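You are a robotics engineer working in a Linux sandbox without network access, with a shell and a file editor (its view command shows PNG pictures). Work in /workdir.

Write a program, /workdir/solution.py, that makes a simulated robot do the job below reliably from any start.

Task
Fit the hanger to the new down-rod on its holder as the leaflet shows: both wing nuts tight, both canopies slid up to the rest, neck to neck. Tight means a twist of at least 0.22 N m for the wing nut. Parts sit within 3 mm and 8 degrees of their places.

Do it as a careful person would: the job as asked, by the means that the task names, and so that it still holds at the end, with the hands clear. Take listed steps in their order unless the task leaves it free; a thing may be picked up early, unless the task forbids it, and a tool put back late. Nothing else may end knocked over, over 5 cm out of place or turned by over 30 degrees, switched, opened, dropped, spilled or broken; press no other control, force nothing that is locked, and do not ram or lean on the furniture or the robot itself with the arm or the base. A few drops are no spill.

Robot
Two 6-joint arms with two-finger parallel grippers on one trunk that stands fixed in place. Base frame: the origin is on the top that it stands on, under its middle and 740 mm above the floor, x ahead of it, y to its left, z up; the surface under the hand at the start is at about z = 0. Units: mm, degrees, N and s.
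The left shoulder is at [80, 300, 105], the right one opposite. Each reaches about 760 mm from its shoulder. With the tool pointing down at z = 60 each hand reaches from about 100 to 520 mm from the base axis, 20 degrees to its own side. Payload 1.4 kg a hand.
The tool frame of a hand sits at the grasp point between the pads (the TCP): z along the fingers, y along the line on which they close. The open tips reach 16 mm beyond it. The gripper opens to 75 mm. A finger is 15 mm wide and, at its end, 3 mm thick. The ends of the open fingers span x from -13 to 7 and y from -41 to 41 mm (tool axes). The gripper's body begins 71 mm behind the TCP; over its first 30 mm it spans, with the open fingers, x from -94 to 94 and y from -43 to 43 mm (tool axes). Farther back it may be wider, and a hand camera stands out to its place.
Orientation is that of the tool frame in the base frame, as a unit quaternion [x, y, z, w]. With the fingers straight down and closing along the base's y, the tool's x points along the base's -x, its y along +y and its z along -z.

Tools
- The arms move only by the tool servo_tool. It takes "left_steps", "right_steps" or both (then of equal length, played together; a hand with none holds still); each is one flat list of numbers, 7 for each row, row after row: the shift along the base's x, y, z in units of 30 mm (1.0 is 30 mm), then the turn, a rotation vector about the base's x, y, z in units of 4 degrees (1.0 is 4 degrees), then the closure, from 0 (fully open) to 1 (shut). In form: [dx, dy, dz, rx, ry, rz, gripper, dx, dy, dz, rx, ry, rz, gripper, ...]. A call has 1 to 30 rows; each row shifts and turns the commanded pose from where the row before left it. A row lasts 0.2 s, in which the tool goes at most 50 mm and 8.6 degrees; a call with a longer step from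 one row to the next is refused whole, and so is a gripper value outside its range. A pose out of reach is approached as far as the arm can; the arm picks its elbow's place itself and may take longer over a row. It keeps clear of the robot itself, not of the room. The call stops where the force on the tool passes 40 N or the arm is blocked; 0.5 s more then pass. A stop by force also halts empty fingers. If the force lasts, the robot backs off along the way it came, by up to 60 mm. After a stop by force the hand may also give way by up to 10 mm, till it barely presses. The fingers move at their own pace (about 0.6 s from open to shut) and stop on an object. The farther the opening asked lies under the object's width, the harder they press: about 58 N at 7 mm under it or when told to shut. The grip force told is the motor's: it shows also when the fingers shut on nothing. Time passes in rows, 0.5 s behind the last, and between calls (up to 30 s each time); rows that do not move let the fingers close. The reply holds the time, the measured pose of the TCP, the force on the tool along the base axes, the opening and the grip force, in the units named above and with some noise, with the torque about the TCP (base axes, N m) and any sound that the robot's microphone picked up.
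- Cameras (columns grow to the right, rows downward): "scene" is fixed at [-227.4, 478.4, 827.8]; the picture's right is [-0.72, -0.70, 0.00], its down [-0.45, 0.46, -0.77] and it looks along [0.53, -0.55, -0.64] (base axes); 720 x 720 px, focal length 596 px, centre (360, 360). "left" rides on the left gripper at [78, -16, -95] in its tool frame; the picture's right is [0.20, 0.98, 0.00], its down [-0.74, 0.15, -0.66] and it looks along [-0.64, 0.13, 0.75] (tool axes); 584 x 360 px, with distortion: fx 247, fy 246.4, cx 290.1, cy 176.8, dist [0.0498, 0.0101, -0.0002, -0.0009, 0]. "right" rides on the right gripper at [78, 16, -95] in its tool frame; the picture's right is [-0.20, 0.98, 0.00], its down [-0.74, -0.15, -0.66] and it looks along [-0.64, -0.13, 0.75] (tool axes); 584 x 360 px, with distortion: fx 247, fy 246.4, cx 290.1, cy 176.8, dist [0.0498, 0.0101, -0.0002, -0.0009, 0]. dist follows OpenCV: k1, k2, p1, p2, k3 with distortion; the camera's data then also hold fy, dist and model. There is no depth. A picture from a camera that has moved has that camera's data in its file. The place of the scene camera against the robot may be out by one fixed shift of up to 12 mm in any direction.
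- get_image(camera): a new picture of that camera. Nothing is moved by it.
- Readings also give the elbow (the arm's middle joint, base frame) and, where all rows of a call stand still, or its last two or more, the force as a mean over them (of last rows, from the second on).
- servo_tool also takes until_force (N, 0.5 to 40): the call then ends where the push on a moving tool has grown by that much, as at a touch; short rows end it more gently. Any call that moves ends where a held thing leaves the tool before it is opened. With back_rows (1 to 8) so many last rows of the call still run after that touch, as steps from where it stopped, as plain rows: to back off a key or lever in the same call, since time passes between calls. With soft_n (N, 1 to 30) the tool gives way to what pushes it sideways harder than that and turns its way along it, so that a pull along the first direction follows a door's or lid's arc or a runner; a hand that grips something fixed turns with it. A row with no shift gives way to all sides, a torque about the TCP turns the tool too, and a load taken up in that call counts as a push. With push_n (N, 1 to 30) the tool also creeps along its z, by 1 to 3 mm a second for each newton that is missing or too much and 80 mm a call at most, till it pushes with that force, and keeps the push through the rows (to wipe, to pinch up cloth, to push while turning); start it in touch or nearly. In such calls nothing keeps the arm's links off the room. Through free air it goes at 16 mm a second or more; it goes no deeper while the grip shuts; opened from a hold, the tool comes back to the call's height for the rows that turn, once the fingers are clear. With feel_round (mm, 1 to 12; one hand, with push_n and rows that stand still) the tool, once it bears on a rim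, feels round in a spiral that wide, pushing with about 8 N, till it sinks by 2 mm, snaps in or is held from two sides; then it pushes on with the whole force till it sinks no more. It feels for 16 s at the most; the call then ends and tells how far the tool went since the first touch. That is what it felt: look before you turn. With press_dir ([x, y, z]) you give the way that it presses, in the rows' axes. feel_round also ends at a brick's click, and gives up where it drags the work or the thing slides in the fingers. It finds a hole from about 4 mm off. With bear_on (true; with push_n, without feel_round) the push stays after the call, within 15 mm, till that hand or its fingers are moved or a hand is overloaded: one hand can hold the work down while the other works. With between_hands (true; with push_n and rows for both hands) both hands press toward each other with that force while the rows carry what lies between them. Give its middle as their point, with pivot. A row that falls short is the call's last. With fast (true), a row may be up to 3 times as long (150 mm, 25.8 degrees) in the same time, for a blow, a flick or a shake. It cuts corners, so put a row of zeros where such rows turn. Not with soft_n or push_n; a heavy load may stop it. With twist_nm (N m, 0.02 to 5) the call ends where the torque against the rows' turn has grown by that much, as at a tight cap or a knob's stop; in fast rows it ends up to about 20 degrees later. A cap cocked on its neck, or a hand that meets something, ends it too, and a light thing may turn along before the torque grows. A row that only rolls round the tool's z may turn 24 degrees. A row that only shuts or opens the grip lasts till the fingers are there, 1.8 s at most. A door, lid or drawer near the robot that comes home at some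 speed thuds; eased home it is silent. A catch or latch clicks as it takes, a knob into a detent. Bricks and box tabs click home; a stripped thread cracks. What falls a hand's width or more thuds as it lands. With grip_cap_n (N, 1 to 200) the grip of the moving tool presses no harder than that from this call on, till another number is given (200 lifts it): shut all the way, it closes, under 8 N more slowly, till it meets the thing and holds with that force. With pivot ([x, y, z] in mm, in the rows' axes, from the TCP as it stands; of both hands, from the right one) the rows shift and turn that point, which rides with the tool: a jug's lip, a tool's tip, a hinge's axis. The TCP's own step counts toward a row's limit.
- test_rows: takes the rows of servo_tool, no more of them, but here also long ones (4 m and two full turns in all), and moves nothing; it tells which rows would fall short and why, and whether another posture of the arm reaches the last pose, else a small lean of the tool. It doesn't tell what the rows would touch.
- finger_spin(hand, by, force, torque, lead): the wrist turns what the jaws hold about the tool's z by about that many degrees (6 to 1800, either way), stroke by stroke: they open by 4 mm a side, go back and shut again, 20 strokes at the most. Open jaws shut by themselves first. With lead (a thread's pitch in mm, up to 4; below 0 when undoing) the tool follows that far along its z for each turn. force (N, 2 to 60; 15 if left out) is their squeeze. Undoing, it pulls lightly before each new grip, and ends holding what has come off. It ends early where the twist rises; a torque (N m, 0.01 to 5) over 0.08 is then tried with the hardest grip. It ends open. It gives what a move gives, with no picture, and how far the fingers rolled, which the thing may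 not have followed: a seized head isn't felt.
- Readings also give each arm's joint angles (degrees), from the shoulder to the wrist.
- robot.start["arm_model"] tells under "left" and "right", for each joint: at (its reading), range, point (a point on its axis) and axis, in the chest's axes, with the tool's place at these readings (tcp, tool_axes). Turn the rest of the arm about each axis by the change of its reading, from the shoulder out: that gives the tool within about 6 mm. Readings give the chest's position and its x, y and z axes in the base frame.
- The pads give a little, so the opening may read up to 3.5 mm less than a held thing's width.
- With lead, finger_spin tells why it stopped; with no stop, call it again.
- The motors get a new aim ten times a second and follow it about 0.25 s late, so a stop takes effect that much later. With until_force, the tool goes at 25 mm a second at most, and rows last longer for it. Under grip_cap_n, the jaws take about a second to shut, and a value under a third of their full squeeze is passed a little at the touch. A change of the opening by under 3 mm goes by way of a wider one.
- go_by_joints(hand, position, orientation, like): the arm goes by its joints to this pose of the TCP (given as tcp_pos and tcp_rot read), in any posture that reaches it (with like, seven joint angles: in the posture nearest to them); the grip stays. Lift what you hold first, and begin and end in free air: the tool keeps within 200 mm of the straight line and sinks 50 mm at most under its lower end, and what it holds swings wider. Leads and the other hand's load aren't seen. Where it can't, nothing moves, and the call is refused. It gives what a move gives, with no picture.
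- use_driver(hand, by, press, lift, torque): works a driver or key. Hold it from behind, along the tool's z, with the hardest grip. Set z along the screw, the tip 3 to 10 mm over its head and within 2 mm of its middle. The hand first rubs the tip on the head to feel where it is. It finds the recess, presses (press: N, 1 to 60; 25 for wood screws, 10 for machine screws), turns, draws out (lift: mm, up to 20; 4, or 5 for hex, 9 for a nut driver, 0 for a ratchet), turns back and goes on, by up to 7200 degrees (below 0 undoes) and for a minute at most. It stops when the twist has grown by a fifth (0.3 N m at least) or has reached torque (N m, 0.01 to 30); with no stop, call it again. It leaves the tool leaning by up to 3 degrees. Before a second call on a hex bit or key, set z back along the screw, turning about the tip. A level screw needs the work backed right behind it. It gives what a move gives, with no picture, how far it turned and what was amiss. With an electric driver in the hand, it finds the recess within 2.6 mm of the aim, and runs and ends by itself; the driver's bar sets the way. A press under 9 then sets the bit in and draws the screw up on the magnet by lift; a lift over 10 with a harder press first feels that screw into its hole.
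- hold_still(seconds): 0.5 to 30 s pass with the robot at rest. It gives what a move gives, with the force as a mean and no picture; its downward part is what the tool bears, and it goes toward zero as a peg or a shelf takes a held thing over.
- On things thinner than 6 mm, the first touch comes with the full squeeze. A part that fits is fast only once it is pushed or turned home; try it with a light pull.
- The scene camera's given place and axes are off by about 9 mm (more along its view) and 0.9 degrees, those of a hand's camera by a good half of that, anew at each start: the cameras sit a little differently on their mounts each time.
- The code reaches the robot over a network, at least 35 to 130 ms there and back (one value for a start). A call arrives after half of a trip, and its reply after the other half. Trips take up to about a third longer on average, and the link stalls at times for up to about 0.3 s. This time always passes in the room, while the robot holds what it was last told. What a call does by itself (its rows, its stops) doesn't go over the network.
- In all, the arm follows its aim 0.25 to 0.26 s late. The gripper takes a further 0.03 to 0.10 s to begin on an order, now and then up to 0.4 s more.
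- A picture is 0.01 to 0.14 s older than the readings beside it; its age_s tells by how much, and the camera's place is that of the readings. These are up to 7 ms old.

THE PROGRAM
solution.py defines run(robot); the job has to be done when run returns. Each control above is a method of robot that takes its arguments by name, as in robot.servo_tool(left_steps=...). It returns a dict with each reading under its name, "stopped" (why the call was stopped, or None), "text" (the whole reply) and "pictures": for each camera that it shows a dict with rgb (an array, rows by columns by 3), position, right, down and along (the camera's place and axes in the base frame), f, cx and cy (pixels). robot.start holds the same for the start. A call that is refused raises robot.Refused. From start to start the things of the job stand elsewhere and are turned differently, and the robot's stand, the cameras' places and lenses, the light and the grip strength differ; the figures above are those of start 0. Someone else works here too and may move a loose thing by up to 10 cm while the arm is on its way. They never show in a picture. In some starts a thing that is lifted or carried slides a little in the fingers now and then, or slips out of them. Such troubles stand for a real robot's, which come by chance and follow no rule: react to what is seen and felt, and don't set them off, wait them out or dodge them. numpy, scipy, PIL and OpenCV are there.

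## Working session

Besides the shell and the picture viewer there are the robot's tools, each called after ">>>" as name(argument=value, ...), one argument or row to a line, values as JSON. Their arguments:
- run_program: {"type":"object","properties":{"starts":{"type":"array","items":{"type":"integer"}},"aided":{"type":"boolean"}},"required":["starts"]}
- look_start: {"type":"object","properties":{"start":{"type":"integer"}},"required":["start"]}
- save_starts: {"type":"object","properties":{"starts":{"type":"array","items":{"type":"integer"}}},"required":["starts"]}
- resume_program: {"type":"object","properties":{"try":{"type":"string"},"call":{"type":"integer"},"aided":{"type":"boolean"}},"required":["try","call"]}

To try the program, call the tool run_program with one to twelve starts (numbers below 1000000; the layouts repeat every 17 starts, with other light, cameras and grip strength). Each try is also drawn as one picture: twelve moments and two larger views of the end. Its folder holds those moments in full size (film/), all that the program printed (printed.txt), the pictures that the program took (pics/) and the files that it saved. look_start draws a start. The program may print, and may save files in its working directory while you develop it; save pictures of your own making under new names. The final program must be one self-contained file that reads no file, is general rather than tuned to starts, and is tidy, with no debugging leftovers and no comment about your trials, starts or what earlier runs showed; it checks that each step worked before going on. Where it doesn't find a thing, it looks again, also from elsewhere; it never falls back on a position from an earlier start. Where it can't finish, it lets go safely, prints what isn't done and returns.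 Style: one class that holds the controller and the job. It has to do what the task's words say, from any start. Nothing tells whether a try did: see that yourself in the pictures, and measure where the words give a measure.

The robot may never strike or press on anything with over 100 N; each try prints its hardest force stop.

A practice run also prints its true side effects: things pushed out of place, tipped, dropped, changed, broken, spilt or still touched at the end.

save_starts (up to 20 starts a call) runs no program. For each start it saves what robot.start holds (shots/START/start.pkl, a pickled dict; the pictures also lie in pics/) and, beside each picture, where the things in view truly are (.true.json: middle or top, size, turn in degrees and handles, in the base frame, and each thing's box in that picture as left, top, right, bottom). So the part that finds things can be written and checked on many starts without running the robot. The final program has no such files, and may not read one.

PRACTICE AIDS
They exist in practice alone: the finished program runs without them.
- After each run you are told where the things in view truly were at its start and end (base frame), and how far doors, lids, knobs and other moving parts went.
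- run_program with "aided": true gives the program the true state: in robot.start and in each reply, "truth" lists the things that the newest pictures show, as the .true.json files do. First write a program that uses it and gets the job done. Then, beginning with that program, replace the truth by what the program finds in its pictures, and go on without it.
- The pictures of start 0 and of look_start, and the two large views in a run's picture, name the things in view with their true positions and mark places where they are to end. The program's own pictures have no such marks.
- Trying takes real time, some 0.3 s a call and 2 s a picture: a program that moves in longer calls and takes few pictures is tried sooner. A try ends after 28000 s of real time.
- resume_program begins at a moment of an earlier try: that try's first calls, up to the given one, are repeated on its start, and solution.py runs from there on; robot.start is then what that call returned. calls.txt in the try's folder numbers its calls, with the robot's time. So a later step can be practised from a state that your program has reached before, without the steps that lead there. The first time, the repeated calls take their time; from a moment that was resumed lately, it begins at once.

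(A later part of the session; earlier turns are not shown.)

```bash
cd /workdir && sed -n 830,1209p src/e_job.py
```

```text
        for thing, play in [(self.rod, ROD_PLAY)] if way is Y else [(bolt, BOLT_PLAY) for bolt in self.bolts if bolt]:
            thing.spread = widened(thing.spread * 0.5, play)
            self.watch(thing)
            self.refine(arm, thing, view, leeways=(0.0,), least=0.4)
        self.watch(None)

    def peck(self, plan, attempt, view):
        """Aim the next try a little differently."""
        way, (along, across, twist) = plan.target.way, PECKS[attempt % len(PECKS)]
        sight = unit(np.cross(way, np.cross(plan.target.marks.mean(0) - view.camera[:3, 3], way)))
        plan.aside = along * sight + across * np.cross(way, sight)
        if plan.thing.kind is BOLT:
            plan.goal = turned(plan.goal, turn(Z, twist - PECKS[max(attempt - 1, 0) % len(PECKS), 2]))

    def lined_up(self, goal, target, depth):
        """The goal, moved sideways to where the bolts or the rod are at that depth past their ends."""
        if target.way is Y:
            along = self.rod.frame[:3, 0] * np.sign(self.rod.frame[1, 0])
            post = self.rod.frame[:3, 3] + (max(depth, 0) - 150.2) * along
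            return shifted(turned(goal, turn_onto(Y, along), target.marks[0]), (post - target.marks[0]) * [1, 0, 1])
        if not target.bolts:
            return goal
        posts = np.array([apply(self.bolts[k].frame, (21 - max(depth, 0)) * Z) for k in target.bolts])
        offsets = (posts - target.marks) * [1, 1, 0]
        yaw = np.degrees((offsets[-1, 0] - offsets[0, 0]) / PITCH)
        return shifted(turned(goal, turn(Z, yaw)), offsets.mean(0))

    def progress(self, plan, depth):
        """How far the load's bores have at least gone onto their places, and how far they are off them sideways."""
        target = plan.target
        offsets = (apply(self.lined_up(plan.goal, target, depth) @ inverse(plan.goal), target.marks)
                   - apply(plan.thing.frame @ inverse(plan.goal), target.marks))
        along = offsets @ target.way
        return target.entry - along.max(), np.linalg.norm(offsets - along[:, None] * target.way, axis=1).max()

    def tool_for(self, plan, depth):
        """The tool pose that holds the load at this depth on its place."""
        place, target = self.lined_up(plan.goal, plan.target, depth), plan.target
        return shifted(place, (depth - target.entry) * target.way + plan.aside) @ inverse(plan.arm.load.grip)

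    def engage(self, plan, pushes, enough):
        """Start the load onto its place by light tries, till a picture shows it centred and deep enough."""
        arm, thing, target = plan.arm, plan.thing, plan.target
        self.travel(arm, self.tool_for(plan, -target.approach))
        for attempt in range(len(PECKS)):
            view = self.check_load(arm)
            self.measure_carriers(arm, view, target.way)
            if not self.can_reach(arm, self.tool_for(plan, target.entry), arm.width + 3, thing, 6):
                raise Trouble(f"the {thing.kind.name} lies badly in the fingers")
            self.peck(plan, attempt, view)
            self.hover(arm, self.tool_for(plan, -4.5))
            self.check_load(arm)
            for push in pushes:
                self.glide(arm, self.tool_for(plan, push), speed=2.0, still=2)
                depth, off = self.progress(plan, push)
                self.say("push", push, "depth", depth, "off", off)  #dev
                if depth < push - 1.9:
                    break
            else:
                self.check_load(arm)
                depth, off = self.progress(plan, push)
                self.say("try", attempt, "depth", depth, "off", off)  #dev
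                if depth > enough and off < 3.2:
                    return
            self.hover(arm, self.tool_for(plan, -13), speed=4)
            if attempt % 5 == 4 and not self.fitted[2] and any(self.bolts):
                self.check_bolts(arm)
        raise Trouble(f"the {thing.kind.name} does not go onto its place")

    def check_bolts(self, arm):
        """Look from higher up whether the bolts, which nothing holds yet, still stand in their pockets."""
        tool = self.tool(arm)
        self.hover(arm, shifted(tool, 20 * Z))
        view = self.check_load(arm)
        for bolt in filter(None, self.bolts):
            found = locate([view], BOLT, bolt.frame, widened(BOLT_PLAY, 2 * VIEW_NOISE), self.scenery([bolt]))
            if found.total > 15 and found.share < 0.25:
                raise Missing(bolt)
        self.hover(arm, tool)

    def slide_home(self, plan, depth):
        """Carry the load on from this depth in stages, easing back and trying anew where it sticks, and let go of it."""
        arm, thing, target, way, jams = plan.arm, plan.thing, plan.target, plan.target.way, 0
        end = target.entry + (2.5 if way is Y else 1)
        while depth < end:
            depth = min(depth + (8 if way is Y else 5), end)
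            self.glide(arm, self.tool_for(plan, depth), speed=2.5, still=1)
            reached, off = self.progress(plan, depth)
            self.say("down", depth, reached, off)  #dev
            if reached < min(depth, target.entry) - 2.8 or off > 3.5 + 2 * (way is Y):
                if reached > target.entry - 5 and way is not Y:
                    break
                jams += 1
                if jams > len(PECKS):
                    raise Trouble(f"the {thing.kind.name} jams")
                depth, plan.aside = min(reached, depth) - 2.5, np.zeros(3)
                self.glide(arm, self.tool_for(plan, depth), still=3)
                self.peck(plan, jams - 1, self.check_load(arm))
                plan.aside *= 0.7
        self.refine_grip(arm, self.look(arm))
        self.say("home", target.entry, *self.progress(plan, depth))  #dev
        home = self.lined_up(plan.goal, target, target.entry)
        if way is Y:
            thing.hanging, home = True, shifted(home, -Z)
        return self.let_go(arm, home, spread_of(0.6, 0.6, 0.4, 1, 1, 1.5) if way is not Y else spread_of(1, 1.5, 0.6, 4, 1, 2),
                           arm.width + thing.kind.slack)

    def push_canopy(self, thing, target):
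        """Take a canopy that hangs on the rod anew and slide it home."""
        left = (target.frames[0] - thing.frame)[1, 3]
        start, plans = shifted(target.frames[0], -left * Y), []
        for arm in self.arms.values():
            solids = self.obstacles(arm, [thing], planning=True)
            way = target_of(target.frames, way=Y, approach=left / 2, care=0, any_way_round=False)
            plans.append(self.plan(arm, thing, self.holds_for(arm, thing, start, solids), way, solids))
        plan = cheapest(plans)
        if plan is None:
            raise Trouble("the canopy cannot be reached on the rod")
        plan.target, thing.frame = target, unspun(CANOPY, thing.frame, start)
        self.say("PLAN push", plan.arm.name, plan.cost, plan.width, left)  #dev
        if self.grasp(plan):
            self.slide_home(plan, target.entry - left)

    # ---- the wing nuts ----

    def stroke(self, arm, axis, start, angle, **options):
        """Turn the hand clockwise about the upright axis, from the tool pose start, following the thread."""
        angles = np.linspace(0, angle, int(abs(angle) / 7.8) + 2)[1:]
        tools = [shifted(turned(start, turn(Z, -part), axis), -LEAD * part / 360 * Z) for part in angles]
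        return self.follow(arm, joints_for(self.root(arm), np.array(tools)), **options)

    def start_nut(self, plan):
        """Set the nut on its bolt's end and give it a first turn under a light push."""
        arm, nut = plan.arm, plan.thing
        self.engage(plan, (3,), 1.25)
        plan.axis = apply(self.bolts[plan.target.bolts[0]].frame, 21 * Z)
        plan.last_yaw, plan.frictions = heading(plan.goal[:3, 0]) - plan.target.sweep, [0.1]
        start, plan.hold = self.tool_for(plan, 3), inverse(arm.load.grip)
        self.stroke(arm, plan.axis, start, plan.target.sweep, still=1, twist_nm=0.3)
        self.refine_grip(arm, self.look(arm))
        arm.load, nut.plan = None, plan
        nut.frame = pose((*plan.axis[:2], min(nut.frame[2, 3], BOLT_TOP + 7.5)), turn(Z, heading(nut.frame[:3, 0])))

    def nut_grip(self, plan, angle):
        """The tool pose at the nut's present height, that far before the end of the hand's stroke."""
        return pose((*plan.axis[:2], plan.thing.frame[2, 3]), turn(Z, plan.last_yaw + angle)) @ plan.hold

    def tighten(self, plan, snug=False):
        """Turn the nut by quarter turns, held in turn by its hub and its wings' ends, till the twist is reached."""
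        arm, nut, least, unseen = plan.arm, plan.thing, min(plan.target.sweep - 90, 45), 0

        def room():
            return least + (heading(nut.frame[:3, 0]) - plan.last_yaw - least) % 90

        def now():
            return wrap(heading((self.tool(arm) @ inverse(plan.hold))[:3, 0]) - plan.last_yaw - 60) + 60

        def twist():
            return self.reply[arm.name + "_torque"][2] - np.median(plan.frictions)

        for count in range(70):
            self.set_jaws(arm, 50)
            if self.stroke(arm, plan.axis, self.nut_grip(plan, now()), now() - room() - 2, still=2):
                self.trim(arm)
            nut.spread = spread_of(0.4, 0.4, 0.4, 1, 1, 8)
            self.watch(nut)
            unseen = 0 if self.refine(arm, nut, self.look(arm), leeways=(0.0, 1.0), least=0.4) else unseen + 1
            angle, height = room(), nut.frame[2, 3]
            self.say("nut", count, unseen, nut.frame[:3, 3], angle)  #dev
            if abs(angle - now()) > 4:
                self.glide(arm, self.nut_grip(plan, angle))
            self.shut(arm, NUT.force)
            if arm.width < 10 and unseen:
                raise Missing(nut)
            start = shifted(self.nut_grip(plan, angle), -Z * (height > NUT_HEIGHT + 6.5) * min(1 + count / 5, 3))
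            if not snug and self.stroke(arm, plan.axis, start, angle, twist_nm=0.22):
                plan.frictions.append(self.reply[arm.name + "_torque"][2])
            firm = 0
            for _ in range(45):
                if firm == 2 or now() < 4:
                    break
                self.stroke(arm, plan.axis, self.nut_grip(plan, now()), 4, still=2)
                firm = firm + 1 if twist() > TIGHT else 0
                self.say("twist", now(), twist(), arm.width)  #dev
            nut.frame = shifted(turned(nut.frame, turn(Z, now() - angle)), -LEAD * (angle - now()) / 360 * Z)
            snug = twist() > 0.13
            if firm == 2:
                self.set_jaws(arm, 50)
                self.watch(None)
                self.hover(arm, shifted(self.tool(arm), 35 * Z), speed=8)
                if height > NUT_HEIGHT + 2.5:
                    raise Trouble("the wing nut binds on its thread")
                return
        raise Trouble("the wing nut does not come tight")

    def retighten(self, nut):
        plan, arm = nut.plan, nut.plan.arm
        self.park(self.other(arm))
        arm.closure = 1 - 50 / OPEN
        self.travel(arm, shifted(self.nut_grip(plan, 60), 35 * Z))
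        self.look(arm)
        self.glide(arm, self.nut_grip(plan, 60))
        self.tighten(plan, snug=nut.frame[2, 3] < NUT_HEIGHT + 1)

    def pick_up(self, plan):
        """Grasp the plan's part and lift it, right off the bolts if it is stuck on them; False where a new plan is needed."""
        arm, thing = plan.arm, plan.thing
        self.say("PLAN", thing.kind.name, arm.name, plan.cost, plan.target.entry, plan.awkward, plan.width, plan.lead, plan.goal[:3, 3], plan.target.sweep)  #dev
        if not self.grasp(plan):
            return False
        if plan.awkward:
            self.hover(arm, backed(self.tool(arm), 40, plan.lead), speed=4)
            self.refine_grip(arm, self.look(arm))
        else:
            self.lift_clear(arm, 25)
            self.check_load(arm)
        return True

    def lift_clear(self, arm, least):
        """Raise the load by this much, and above the bolts' ends if it is around or beside them."""
        corners = apply(self.tool(arm) @ arm.load.grip, arm.load.thing.kind.corners)
        near = np.linalg.norm(corners[:, None, :2] - [[0, 0], [0, -PITCH]], axis=2).min() < 15
        self.hover(arm, shifted(self.tool(arm), max(least, near * (BOLT_TOP + 15 - corners[:, 2].min())) * Z))

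    def move_aside(self, things, targets):
        plan = self.choose(things, targets, straight=False)
        if plan is None:
            raise Trouble(f"the {things[0].kind.name} cannot be moved out of the way")
        if self.pick_up(plan):
            self.put_down(plan)

    def advance(self, number):
        """Do the next thing that this step of the leaflet needs; the part, once it is fitted."""
        kind, targets = STEPS[number].kind, STEPS[number].targets
        loose = [thing for thing in self.things if not self.is_fitted(thing)]
        own = [thing for thing in loose if thing.kind is kind]
        for thing in own:
            if thing.plan:
                self.retighten(thing)
                return thing
            if thing.hanging:
                if (targets[0].frames[0] - thing.frame)[1, 3] < 1.5:
                    return thing
                return self.push_canopy(thing, targets[0])
        in_the_way = [thing for thing in loose if thing.kind is CANOPY and (kind is ROD or kind is CANOPY and len(own) > 1)
                      and distances(ROD_ROOM, thing.frame[None, :3, 3]).min() < 42]
        if in_the_way:
            return self.move_aside(in_the_way, STEPS[-2].targets)
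        plan = self.choose(own, targets)
        if plan is None:
            raise Trouble(f"no {kind.name} can be taken to its place")
        if not self.pick_up(plan):
            return None
        if not plan.target.entry:
            return self.put_down(plan)
        if kind is NUT:
            self.start_nut(plan)
            self.tighten(plan)
            return plan.thing
        try:
            self.engage(plan, (2.5, 5.5), 3.3)
            view = self.slide_home(plan, 5.5)
        except Trouble:
            if plan.arm.load and kind is CANOPY:
                self.glide(plan.arm, self.tool_for(plan, -plan.target.approach), speed=4)
            raise
        if kind is not CANOPY and plan.thing.frame[2, 3] < plan.goal[2, 3] + 2.5:
            self.fitted[number] = plan.thing
            self.measure_carriers(plan.arm, view, -Z)
            return plan.thing

    # ---- the job ----

    def lose(self, thing):
        """Forget where a part is."""
        self.watch(None)
        self.things = [other for other in self.things if other is not thing]
        self.fitted = [None if other is thing else other for other in self.fitted]
        self.last_seen, self.searching = thing.frame[:3, 3], True

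    def lay_aside(self, arm):
        """Put the load down wherever there is room for it, lying flat if the hand can."""
        thing = arm.load.thing
        self.lift_clear(arm, 5)
        none = Record(holds=[])
        grasp = Record(holds=inverse(arm.load.grip)[None], widths=np.array([arm.width]), leads=Z[None], costs=np.zeros(1))
        solids = self.obstacles(arm)
        frames = [pose(spot, turn(Z, yaw)) @ thing.kind.rests[thing.kind is CANOPY]
                  for spot in self.free_spots(thing)[:3] for yaw in range(0, 360, 30)]
        plan = (self.plan(arm, thing, grasp, on_mat(frames), solids)
                or self.rescue_plan(thing, {arm.name: grasp, self.other(arm).name: none}, {arm.name: solids}))
        if plan is None:
            raise Trouble(f"there is no room to put the {thing.kind.name} down")
        self.put_down(plan)

    def free_hand(self, arm):
        """Bring the hand into free air and empty it."""
        if arm.load:
            self.set_jaws(arm, 0)
            view = self.look(arm)
            thin = arm.load.width < 4
            if self.refine_grip(arm, view) and (thin or arm.width > 0.8) or not thin and arm.width > 1.5:
                arm.load.width = arm.width
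                return self.lay_aside(arm)
            self.lose(arm.load.thing)
            arm.load = None
        if clearance(self.root(arm), self.posture(arm), self.balls(arm), self.obstacles(arm))[0] < 12:
            if arm.width > 1:
                self.set_jaws(arm, max(arm.width + 4 * (arm.closure == 1), OPEN * (1 - arm.closure)))
            self.hover(arm, backed(self.tool(arm), 30))

    def look_over_holder(self, number):
        """After a part was lost near the holder: see whether it fell into its place, and whether the bolts still stand."""
        step = STEPS[number]
        goal = step.targets[0].frames[0]
        views = self.close_views(goal[:3, 3])
        for bolt in filter(None, self.bolts) if not self.fitted[2] else ():
            found = locate(views, BOLT, bolt.frame, widened(BOLT_PLAY, 2 * VIEW_NOISE), self.scenery([bolt]), 1)
            if found.total > 15 and found.share < 0.25:
                self.lose(bolt)
        if self.lacking(step.kind) and views and all(self.fitted[:number]):
            frames, spread = [goal], spread_of(0.8, 0.8, 0.6, 0.5, 0.5, 1)
            if step.kind is BOLT:
                frames = [find_flats(views, goal, self.scenery(), 1)]
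            if step.kind is CANOPY:
                frames = [shifted(goal, -left * Y - Z) for left in np.arange(0, goal[1, 3] - ROD_END + 20, 16)]
                spread = spread_of(1, 6, 1, 4, 1, 3)
            found = max((locate(views, step.kind, frame, spread, self.scenery(), 1) for frame in frames),
                        key=lambda found: found.share)
            self.say("landed?", found.share, found.total, found.frame[:3, 3])  #dev
            if found.share > 0.5 * step.kind.contrast ** 0.5 and step.kind is not NUT:
                self.things.append(thing_of(step.kind, found.frame, widened(found.spread, 3 * VIEW_NOISE)))
                self.things[-1].hanging = step.kind is CANOPY
                self.fitted[number] = None if step.kind is CANOPY else self.things[-1]

    def work(self):
        """Take the leaflet's steps in their order, setting right whatever goes wrong on the way."""
        tries = np.zeros(len(STEPS), int)
        while not all(self.fitted):
            number = [thing is None for thing in self.fitted].index(True)
            tries[number] += 1
            if tries[number] > 14:
                raise Trouble(f"{STEPS[number].name} could not be fitted")
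            try:
                self.checkpoint(STEPS[number].name)  #dev
                for arm in self.arms.values():
                    if arm.load or self.upset:
                        self.free_hand(arm)
                self.upset = False
                if self.last_seen is not None and distances(WORKROOM, self.last_seen[None])[0, 0] < 10 < self.last_seen[2] - 25:
                    self.look_over_holder(number)
                    if self.fitted[number] or not all(self.fitted[:number]):
                        self.find_parts()
                        continue
                self.find_parts()
                thing = self.advance(number)
                if thing and thing.kind is NUT and number == 10:
                    self.retighten(self.fitted[9])
                self.fitted[number] = thing
            except Trouble as trouble:
                self.say("TROUBLE", type(trouble).__name__, trouble.args[0].kind.name if isinstance(trouble, Missing) else trouble)  #dev
                self.troubles += 1  #dev
                if self.troubles > self.patience: raise  #dev
                self.upset = True
                if isinstance(trouble, Missing):
                    self.lose(trouble.args[0])

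    def get_ready(self):
        """Learn where the robot, its cameras and the parts are."""
        share = self.find_stand()
        self.calibrate()
        if share < 0.55:
            for arm in self.arms.values():
                self.park(arm)
            self.find_stand()
        views = []
        for arm in list(self.arms.values())[::-1]:
            self.park(self.other(arm))
            views += self.anchor(arm)
        self.find_parts(views)
```

```bash
cd /workdir && cat src/b_models.py
```

```text
# --------------------------------------------------------------------------
# Solids (boxes and upright cylinders) for clearance checks
# --------------------------------------------------------------------------


def block(x0, x1, y0, y1, z0, z1, frame=np.eye(4), is_round=False):
    """One row: middle, axes, half sizes and whether it is round about its z."""
    low, high = np.array([x0, y0, z0], float), np.array([x1, y1, z1], float)
    return np.r_[apply(frame, (low + high) / 2), frame[:3, :3].T.ravel(), np.abs(high - low) / 2, is_round][None]


def drum(radius, low, high, frame=np.eye(4)):
    return block(-radius, radius, -radius, radius, low, high, frame, True)


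def moved(solids, frame):
    axes = solids[:, 3:12].reshape(-1, 3, 3) @ frame[:3, :3].T
    return np.c_[apply(frame, solids[:, :3]), axes.reshape(-1, 9), solids[:, 12:]]


def distances(solids, points):
    """Signed distances (solids, points)."""
    axes = solids[:, 3:12].reshape(-1, 3, 3).astype(np.float32)
    local = np.abs(axes @ points.T.astype(np.float32) - axes @ solids[:, :3, None].astype(np.float32))
    is_round = solids[:, 15] > 0
    local[is_round, 0] = np.hypot(local[is_round, 0], local[is_round, 1])
    local[is_round, 1] = -1e3
    local -= solids[:, 12:15, None].astype(np.float32)
    return np.sqrt((np.maximum(local, 0) ** 2).sum(1)) + np.minimum(local.max(1), 0)


def screened(solids, eyes, points):
    """Whether any solid, taken as a box, stands between each eye and each point: (eyes, points)."""
    hidden = np.zeros((len(eyes), len(points)), bool)
    for solid in solids.astype(np.float32):
        start, end = (((places - solid[:3]) @ solid[3:12].reshape(3, 3).T).astype(np.float32) for places in (eyes, points))
        pace = 1 / (end - start[:, None] + 1e-4)
        first, second = ((side * solid[12:15] - start[:, None]) * pace for side in (-1, 1))
        enter, leave = np.minimum(first, second).max(2), np.maximum(first, second).min(2)
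        hidden |= (enter < leave) & (enter < 1) & (leave > 0)
    return hidden


def beads(start, end, radius, count):
    return np.c_[np.linspace(start, end, count), np.full(count, radius)]


# --------------------------------------------------------------------------
# The gripper, in the tool's frame
# --------------------------------------------------------------------------

TIP = 16.0
OPEN = 75.0
# Sections of a finger: z, front x, back x, inner and outer face from the jaw's plane.
FINGER = np.array([[-56, 6.2, -86.0, 4.3, 24.0], [-44, 5.8, -63.0, 3.2, 20.9], [-32, 5.8, -47.9, 1.9, 15.9],
                   [-20, 5.7, -36.5, 1.1, 10.8], [-8, 5.4, -25.2, 0.0, 6.8], [4, 5.55, -15.9, 0.0, 4.7],
                   [12, 5.4, -9.1, 0.0, 3.4], [TIP, 5.1, -4.6, 0.0, 2.8]])
BODY_BALLS = np.concatenate([
    beads([-84, -36, -78], [-4, -36, -78], 16, 4), beads([-84, 36, -78], [-4, 36, -78], 16, 4),
    beads([-84, 0, -78], [-4, 0, -78], 16, 4), beads([-44, 0, -105], [-44, 0, -175], 36, 3),
    [[-80, 0, -105, 22]], beads([0, 0, -135], [55, 0, -115], 15, 3)])
LINK_BALLS = ((1, beads([0, 0, 170], [0, 0, 264], 48, 3)), (2, beads([-60, 0, 40], [-60, 0, 245], 42, 5)),
              (3, beads([-40, 0, 10], [0, 0, 74], 42, 3)))


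def finger_mesh(width):
    fingers = []
    for side in (-1, 1):
        rings = []
        for z, front, back, inner, outer in FINGER:
            low, high = sorted((side * (width / 2 + inner), side * (width / 2 + outer)))
            rings.append(ring([[back, low], [front, low], [front, high], [back, high]], z))
        fingers.append(loft(rings + [rings[-1] * 0 + rings[-1].mean(0)], HAND))
    return joined(*fingers)


def gripper_mask(view, tool, width):
    """Where the gripper covers its own camera's picture."""
    mask = np.zeros(view.rgb.shape[:2], np.uint8)
    roots = [box(-60, 8, *sorted((side * width / 2, side * (width / 2 + 27))), -68, -47) for side in (-1, 1)]
    for quad in project(view, apply(tool, joined(finger_mesh(width), *roots).quads)):
        cv2.fillConvexPoly(mask, np.round(quad.clip(-2000, 2000) * 8).astype(np.int32), 1, shift=3)
    mask[int(project(view, apply(tool, [[-5, -40, -60], [-5, 40, -60]]))[:, 1].min()) - 12:] = 1
    return cv2.dilate(mask, cv2.getStructuringElement(cv2.MORPH_ELLIPSE, (5, 5)))


def finger_balls():
    """Balls (x, y from the jaw's plane, z, radius) over one finger."""
    balls = []
    for z in (TIP, 13, 10, 6, 2, -3, -9, -16, -24, -33, -44, -56, -64):
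        front, back, inner, outer = (np.interp(z, FINGER[:, 0], column) for column in FINGER.T[1:])
        count = int((front - back) / (4 + (TIP - z) / 5)) + 2
        balls += [beads([back, y, z], [front, y, z], max(0, -z - 3) / 16, count) for y in (inner, outer)]
    return np.concatenate(balls)


FINGER_BALLS = finger_balls()


def gripper_balls(hand, width):
    finger = FINGER_BALLS + [0, width / 2, 0, 0]
    camera = [[85, -18 if hand == "left" else 18, -103, 20]]
    return np.concatenate([finger, finger * [1, -1, 1, 1], BODY_BALLS, camera])


# --------------------------------------------------------------------------
# The bench, in a frame on the table under the holder's outer pocket
# --------------------------------------------------------------------------

PITCH = 64.0
HOLDER_TOP = 40.0
POCKET_DEPTH = 5.5
REST_END = -221.0


def plate_with_hole(x, y0, y1, low, high, hole, floor, material):
    """A block of half width x with an upright hole down to the floor; the hole's outline starts towards +x."""
    middle, count = hole.mean(0), len(hole)
    corners = np.array([[x, middle[1]], [x, y1], [-x, y1], [-x, middle[1]], [-x, y0], [x, y0], [x, middle[1]]])
    marks = np.round(np.array([0, 0.14, 0.36, 0.5, 0.64, 0.86, 1]) * count)
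    rim = np.stack([np.interp(np.arange(count), marks, column) for column in corners.T], 1)
    rings = [ring(hole, low), ring(rim, low), ring(rim, high), ring(hole, high), ring(hole, floor)]
    return loft(rings + [ring(rim, low) if floor == low else ring(hole * 0 + middle, floor)], material)


def bench_models():
    """The mesh and the solids of the holder, the tray, the racks and the peg board."""
    boxes = [(-26, 26, -207, -92, 0, 8), (-26, 26, REST_END, -207, 0, 43), (-174.8, 70, 86.1, 236.1, 0, 8),
             (-143, -127, -214, 46, 0, 3), (-168.3, -152.5, -505, -315, 0, 3), (65, 78, -632, -448, 0, 77.5)]
    meshes = [plate_with_hole(26, low, high, 0, HOLDER_TOP, circle(9, 6) + [0, y], HOLDER_TOP - 0.1, WOOD)
              for y, low, high in ((0, -32, 26), (-PITCH, -92, -32))]
    meshes[0].materials[-6:] = OTHER
    solids = [block(-26, 26, -92, 26, 0, HOLDER_TOP)]
    for side in (-1, 1):
        boxes += [(*sorted((side * 10.5, side * 20)), REST_END, -207, 43, 54),
                  (-166.8, -133, 157.1 + side * 38, 165.1 + side * 38, 8, 16),
                  (-179.3, -141.5, -418 + side * 95.4, -402 + side * 95.4, 0, 8)]
        boxes += [(x, x + 7.6, -418 + side * 95.4, -402 + side * 95.4, 8, 16) for x in (-179.3, -149.1)]
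        boxes += [(-151, -119, -88 + side * y, -80 + side * y, 0, 12) for y in (48, 92)]
        cup, peg = pose((39.5, 161.1 + side * 38, 0)), pose((65, -540 + side * 54, 52), turn(Y, -81))
        meshes += [placed(tube(12, 8.8, 8, 11.5, WOOD, 16), cup),
                   placed(lathe([(8.5, 0), (8.5, 56), (0, 56)], WOOD, 16), peg)]
        solids += [drum(12, 0, 11.5, cup), drum(9, 0, 57, peg)]
    solids += [block(*sizes) for sizes in boxes]
    return joined(*meshes, *[box(*sizes) for sizes in boxes]), np.concatenate(solids)


BENCH_MESH, WOODEN_SOLIDS = bench_models()
# The leaflet on its stand, the wall with its window, and the test board with its lamp, motor and leads.
ROOM_SOLIDS = np.concatenate([
    block(-4, 25, -215, 215, 0, 305, pose((66, -157, 76), turn(Y, 21))), block(120, 275, -340, 26, 76, 200),
    block(55, 275, -380, 66, 58, 80), block(66, 275, -365, -325, 0, 60), block(66, 275, 11, 51, 0, 60),
    block(270, 400, -1200, 1200, 0, 900), block(198, 275, -1200, 330, 142, 182), block(240, 275, -1200, 330, 180, 900),
    block(5, 242, 379, 1200, 0, 13), drum(25, 0, 114, pose((31, 404, 0))), drum(101, 0, 74, pose((152, 478, 0))),
    block(60, 175, 455, 600, 0, 175), block(5, 80, 430, 1200, 0, 90), block(60, 275, 590, 1200, 0, 400),
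    block(-255, -35, 320, 1200, 0, 14)])
BENCH_SOLIDS = np.r_[WOODEN_SOLIDS, ROOM_SOLIDS]
ROBOT_SOLIDS = np.concatenate([drum(55, 0, 60), block(-120, 35, -35, 35, 0, 1000)]
                              + [drum(60, 0, 150, pose((60, y, 0))) for y in (-300, 300)]
                              + [block(20, 100, y - 102, y + 102, 0, 5) for y in (-300, 300)])


# --------------------------------------------------------------------------
# The parts, each in a frame at its middle with z along its bore or shank
# --------------------------------------------------------------------------


def bolt_mesh():
    return joined(lathe([(0, -21), (7.45, -21), (7.45, -16.1), (0, -16.1)], STEEL, 6),
                  lathe([(3.85, -16.1), (3.85, 20.1), (3.1, 20.9), (0, 20.9)], STEEL, 14))


def strap_mesh():
    halves = [plate_with_hole(12.9, *sorted((0, side * 47)), -1.3, 1.3, circle(4.55, 16) + [0, side * PITCH / 2],
                              -1.3, STEEL) for side in (-1, 1)]
    return placed(joined(*halves), pose(rotation=turn(Z, 90)))


def reel_mesh():
    return lathe([(6.9, -8.6), (20.1, -8.6), (20.1, -7.6), (15.6, -2), (15.6, 2), (20.1, 7.6), (20.1, 8.6),
                  (6.9, 8.6), (6.9, -8.6), (20.1, -8.6)], RUBBER, 28)


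def nut_mesh():
    edge = np.array([[7.3, -7.8], [18.4, 0.1], [19.3, 5.7], [17.2, 8.8], [12.1, 8.2], [5.9, -0.7]])
    middle = edge * 0 + edge.mean(0)
    wing = loft([ring(middle, -1.8), ring(edge, -1.8), ring(edge, 1.8), ring(middle, 1.8)], BRASS)
    return joined(tube(7.55, 4.3, -8.7, -0.4, BRASS, 18),
                  *[placed(wing, pose(rotation=turn(Z, angle) @ turn(X, 90))) for angle in (0, 180)])


def rod_mesh():
    radius, meshes = 9.35, []
    for x in (-ROD_HOLE, ROD_HOLE):
        flat = circle(4.25, 14)
        rim = np.c_[flat + [x, 0], np.sqrt(radius ** 2 - flat[:, 1] ** 2) + 0.05]
        hole = loft([rim, rim * 0 + [x, 0, radius + 0.3]], OTHER)
        hole.edges = np.stack([rim, np.roll(rim, -1, 0)], 1)
        out, inward = unit(hole.edges.mean(1) * [0, 1, 1]), unit([x, 0, radius] - hole.edges.mean(1))
        hole.sides = np.stack([unit(out + 0.35 * inward), unit(out - 0.35 * inward)], 1)
        meshes += [hole, placed(hole, pose(rotation=turn(X, 180)))]
    return joined(placed(tube(radius, 8.4, -150.2, 150.2, BROWN), pose(rotation=turn(Y, 90))), *meshes)


DOME = [(13.5, -10.3), (18.5, -8.8), (26.8, -2.3), (32, 2.7), (36.3, 8.7), (38.7, 14.7), (40, 20.7)]
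CANOPY_PROFILE = np.array([(10.4, -26), (13.5, -26), *DOME, (40, 25.6), (38.4, 25.6),
                           *[(radius - 1.8, z + 1) for radius, z in DOME[:1:-1]], (10.4, -6.3), (10.4, -26), (13.5, -26)])
TILTS = np.arange(-37.5, 60.1, 7.5)


def pad_point(tilt, depth):
    """The point of the pad that lies depth above the finger's lowest point, with the camera tilted down by tilt."""
    aside, _, down = turn(Y, -tilt)
    corners = np.array([[FINGER[-1, 1], 0, TIP], [FINGER[-1, 2], 0, TIP]])
    low, high = corners[np.argsort(-corners @ down)]
    share = min(0.5, 0.45 * depth / max((low - high) @ down, 1e-6))
    return ((low + share * (high - low)) @ aside) * aside + (low @ down - depth) * down


def pinching(point, closing, down, tilt, depth):
    """The tool pose that comes along down, tilted about the closing direction, and reaches depth past the point."""
    return pose(point, np.c_[np.cross(closing, down), closing, down] @ turn(Y, -tilt)) @ pose(-pad_point(tilt, depth))


def canopy_holds():
    """Tool poses in the canopy's frame that pinch its rim or its neck and keep clear of the rest, with their widths."""
    wall = cKDTree(np.concatenate([np.linspace(a, b, 12) for a, b in zip(CANOPY_PROFILE, CANOPY_PROFILE[1:])]))
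    holds = []
    for side in (-1, 1):
        for tilt in TILTS:
            rim = pinching((39.2, -side * np.interp(tilt, (0, 60), (-2, 5)), 20), side * X, -Z, tilt, 4.5)
            neck = pinching((0, 0, -21), side * Y, -X, tilt, 7)
            for tool, width, opening, least in ((rim, 3.0, 15, 2.5), (neck, 27.0, 30.5, 1.6)):
                balls = gripper_balls("left", opening)
                x, y, z = apply(tool, balls[:, :3]).T
                if (wall.query(np.c_[np.hypot(x, y), z])[0] - balls[:, 3]).min() > least:
                    holds += [(pose(rotation=turn(Z, angle)) @ tool, width) for angle in range(0, 360, 15)]
    return holds


def pinches_round(heights, width, depths, count=24):
    """Pinches (point, closing direction, width, depth of the fingertips under the point) across a round part."""
    return [[0, 0, z, *direction, 0, width, depth] for z in heights for direction in circle(1, count) for depth in depths]


def kind_of(name, mass, mesh, solids, balls, pinches, turns, flips, rests, spare=(), holds=(), slack=9, force=200,
            contrast=1.0):
    """turns and flips give the part's symmetry; rests are its tilts about x and y when it lies on a flat top.

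    Spare pinches serve only to fetch it out of an awkward place.
    """
    rotations = [turn(Z, angle) @ turn(X, flip) for angle in np.arange(turns) * 360 / turns for flip in (0, 180)[:1 + flips]]
    corners = np.unique(mesh.quads.reshape(-1, 3).round(2), axis=0)
    rests = [turn([*tilt, 0]) for tilt in rests]
    return Record(name=name, mass=mass, mesh=mesh, solids=np.concatenate(solids), balls=np.array(balls, float),
                  corners=corners, pinches=np.reshape(pinches, (-1, 8)), all_pinches=np.array([*pinches, *spare], float),
                  holds=list(holds), slack=slack, force=force, contrast=contrast, turns=turns, flips=flips,
                  radius=np.linalg.norm(corners, axis=1).max(),
                  symmetries=np.array([pose(rotation=rotation) for rotation in rotations]),
                  rests=[pose((0, 0, -(corners @ rest[2]).min()), rest) for rest in rests])


def thing_of(kind, frame, spread):
    """A part as it is known to lie, with what has been done to it."""
    return Record(kind=kind, frame=frame, spread=spread, moves=0, replans=0, hanging=False, plan=None)


def unspun(kind, frame, like):
    """The frame of a round part, turned about its bore to be as near as can be to the other frame."""
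    if kind.turns <= 6:
        return frame
    return pose(frame[:3, 3], turn_onto(like[:3, 2], frame[:3, 2]) @ like[:3, :3])


def nearest_rest(kind, frame):
    """How a part that is let go at this frame is likely to come to lie on the mat."""
    rests = np.concatenate([rest @ kind.symmetries for rest in kind.rests])
    rest = rests[(rests[:, 2, :3] @ frame[2, :3]).argmax()]
    return pose((*frame[:2, 3], rest[2, 3]), turn_onto(frame[:3, :3] @ rest[2, :3], Z) @ frame[:3, :3])


ROD_HOLE = 135.2
ALONG_X = pose(rotation=turn(Y, 90))
BOLT = kind_of("bolt", 0.02, bolt_mesh(), [drum(7.5, -21, -16), drum(4, -16, 21)], beads(-14 * Z, 14 * Z, 8, 3),
               pinches_round((2, 10), 7.8, (3.5, 9)), 6, False, [(0, 0), (94.2, 0)],
               spare=pinches_round((-8, 17), 7.8, (3.5,)))
STRAP = kind_of("strap", 0.05, strap_mesh(), [block(-47, 47, -13, 13, -1.5, 1.5)],
                np.r_[beads([-45, -11, 0], [45, -11, 0], 3, 9), beads([-45, 11, 0], [45, 11, 0], 3, 9)],
                [[x, 0, 0, 0, side, 0, 26, 1.4] for x in (-14, -7, 0, 7, 14) for side in (-1, 1)], 2, True, [(0, 0)],
                spare=[[x, 0, 0, 0, side, 0, 26, 1.4] for x in (-35, -28, -21, 21, 28, 35) for side in (-1, 1)])
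BUSH = kind_of("bush", 0.01, tube(6.4, 4.45, -9.1, 9.1, BRASS, 18), [drum(6.5, -9.3, 9.3)], beads(-4 * Z, 4 * Z, 8, 2),
               pinches_round((0,), 13, (2, 5)), 24, True, [(0, 0), (90, 0)],
               spare=pinches_round((-5, 5), 13, (2,)) + 6 * [[0, 0, 0, 0, 0, side, 18.4, 2] for side in (-1, 1)])
ROD = kind_of("rod", 0.125, rod_mesh(), [drum(9.5, -150, 150, ALONG_X)], beads(-145 * X, 145 * X, 10.5, 22),
              [[x, 0, 0, 0, *direction, 19, 6] for x in (-75, -55, -35, 35, 55, 75) for direction in circle(1, 24)],
              2, True, [(0, 0)], spare=[[0, 0, 0, 0, *direction, 19, 6] for direction in circle(1, 24)])
REEL = kind_of("reel", 0.02, reel_mesh(), [drum(20, -9, 9)], np.c_[ring(circle(12, 8), 0), np.full(8, 11)],
               pinches_round((0,), 40, (8,)), 24, True, [(0, 0), (90, 0)], contrast=0.55,
               spare=pinches_round((-5, 5), 40, (3,))
               + [[*place, 0, 0, 0, side, 17.2, 3] for place in circle(13, 8) for side in (-1, 1)])
WASHER = kind_of("washer", 0.005, tube(11.95, 4.45, -0.8, 0.8, STEEL), [drum(12, -1, 1)],
                 np.c_[ring(circle(10, 8), 0), np.full(8, 2.5)], pinches_round((0,), 24, (0.9,)), 24, True, [(0, 0)],
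                 force=12)
NUT = kind_of("wing nut", 0.015, nut_mesh(), [drum(7.5, -9, -0.5), block(-19.5, 19.5, -2, 2, -4, 9)],
              [[0, 0, -3, 8], [-13, 0, 3, 7], [13, 0, 3, 7]],
              [[0, 0, -4.5, 0, side, 0, 15, 3] for side in (-1, 1)]
              + [[0, 0, -4.5, side, 0, 0, 38.6, 3] for side in (-1, 1)], 2, False, [(0, 0), (123, 0), (90, 0)],
              spare=[[x, 0, 3.5, 0, side, 0, 3.6, 3] for x in (-14, 14) for side in (-1, 1)]
              + [[0, 0, 4, side, 0, 0, 38.6, 3] for side in (-1, 1)])
CANOPY = kind_of("canopy", 0.1, lathe(CANOPY_PROFILE, BROWN, 30),
                 [drum(13.5, -26, -10), drum(24, -10, -4), drum(32, -4, 3), drum(40, 3, 26)],
                 np.r_[np.c_[ring(circle(25, 10), 12), np.full(10, 17)], [[0, 0, -14, 17]]],
                 [], 24, False, [(0, 0), (56.7, 0), (180, 0)], holds=canopy_holds(), slack=12,
                 spare=pinches_round((-22, -17), 27, (3,))
                 + [[*39.2 * out, 23.5, *side * out, 0, 3, 3] for out in circle(1, 36) for side in (-1, 1)])
KINDS = (CANOPY, ROD, STRAP, REEL, WASHER, BOLT, NUT, BUSH)


# --------------------------------------------------------------------------
# The leaflet's steps
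# --------------------------------------------------------------------------

LEAD = 1.25
BOLT_TOP = 76.5
ROD_HEIGHT = 52.5
ROD_END = -PITCH - ROD_HOLE - 150.2
NUT_HEIGHT = 76.0


def target_of(frames, entry=0.0, marks=((0, 0, 0),), bolts=(), way=-Z, approach=18.0, sweep=0, care=1.0,
              any_way_round=True):
    """Where a part goes: it meets its place entry before home, going along way; marks are the mouths of its bores."""
    return Record(frames=frames, entry=entry, marks=np.array(marks, float), bolts=bolts, way=way, approach=approach,
                  sweep=sweep, care=care, any_way_round=any_way_round)


def on_mat(frames, any_way_round=True):
    return target_of(frames, care=0, any_way_round=any_way_round)


def in_pocket(bolt):
    floor = HOLDER_TOP - POCKET_DEPTH
    return target_of([pose((0, -PITCH * bolt, floor + 21))], POCKET_DEPTH, [(0, -PITCH * bolt, floor)])


def over_bolts(bolts, bottom, height, aside=0.0):
    marks = np.array([(0, -PITCH * bolt, bottom) for bolt in bolts])
    return target_of([pose(marks.mean(0) + (0, aside, height / 2), turn(Z, 90))], BOLT_TOP - bottom, marks, bolts)


def on_thread(bolt, sweep):
    frames = [pose((0, -PITCH * bolt, NUT_HEIGHT), turn(Z, yaw)) for yaw in range(0, 180, 15)]
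    bottom = NUT_HEIGHT - 8.7
    return target_of(frames, BOLT_TOP - bottom, [(0, -PITCH * bolt, bottom)], (bolt,), sweep=sweep, care=0.3)


def on_rod(rim_first, home=True):
    """A canopy's place on the rod: home, or only so far on that it hangs safely."""
    middle = (REST_END - 25.6 - 52 * (not rim_first)) if home else ROD_END + (38 if rim_first else 8)
    mouth = middle + (-6.3 if rim_first else 26)
    frame = pose((0, middle, ROD_HEIGHT), turn(X, -90 if rim_first else 90))
    return target_of([frame], mouth - ROD_END, [(0, mouth, ROD_HEIGHT)], way=Y, approach=45 if rim_first else 18, care=0.5)


STEPS = [Record(name=name, kind=kind, targets=targets) for name, kind, targets in (
    ("the outer bolt", BOLT, [in_pocket(0)]),
    ("the inner bolt", BOLT, [in_pocket(1)]),
    ("the lower strap", STRAP, [over_bolts((0, 1), HOLDER_TOP, 3)]),
    ("the bush", BUSH, [over_bolts((0,), 43, 18.6)]),
    ("the rod", ROD, [over_bolts((1,), 43, 19, -ROD_HOLE)]),
    ("the reel", REEL, [over_bolts((0,), 43, 18)]),
    ("the upper strap", STRAP, [over_bolts((0, 1), 62, 3)]),
    ("the outer washer", WASHER, [over_bolts((0,), 65.3, 2)]),
    ("the inner washer", WASHER, [over_bolts((1,), 65.3, 2)]),
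    ("the inner wing nut", NUT, [on_thread(1, sweep) for sweep in (150, 120, 105)]),
    ("the outer wing nut", NUT, [on_thread(0, sweep) for sweep in (150, 120, 105)]),
    ("the first canopy", CANOPY, [on_rod(True), on_rod(True, home=False)]),
    ("the second canopy", CANOPY, [on_rod(False), on_rod(False, home=False)]))]
```

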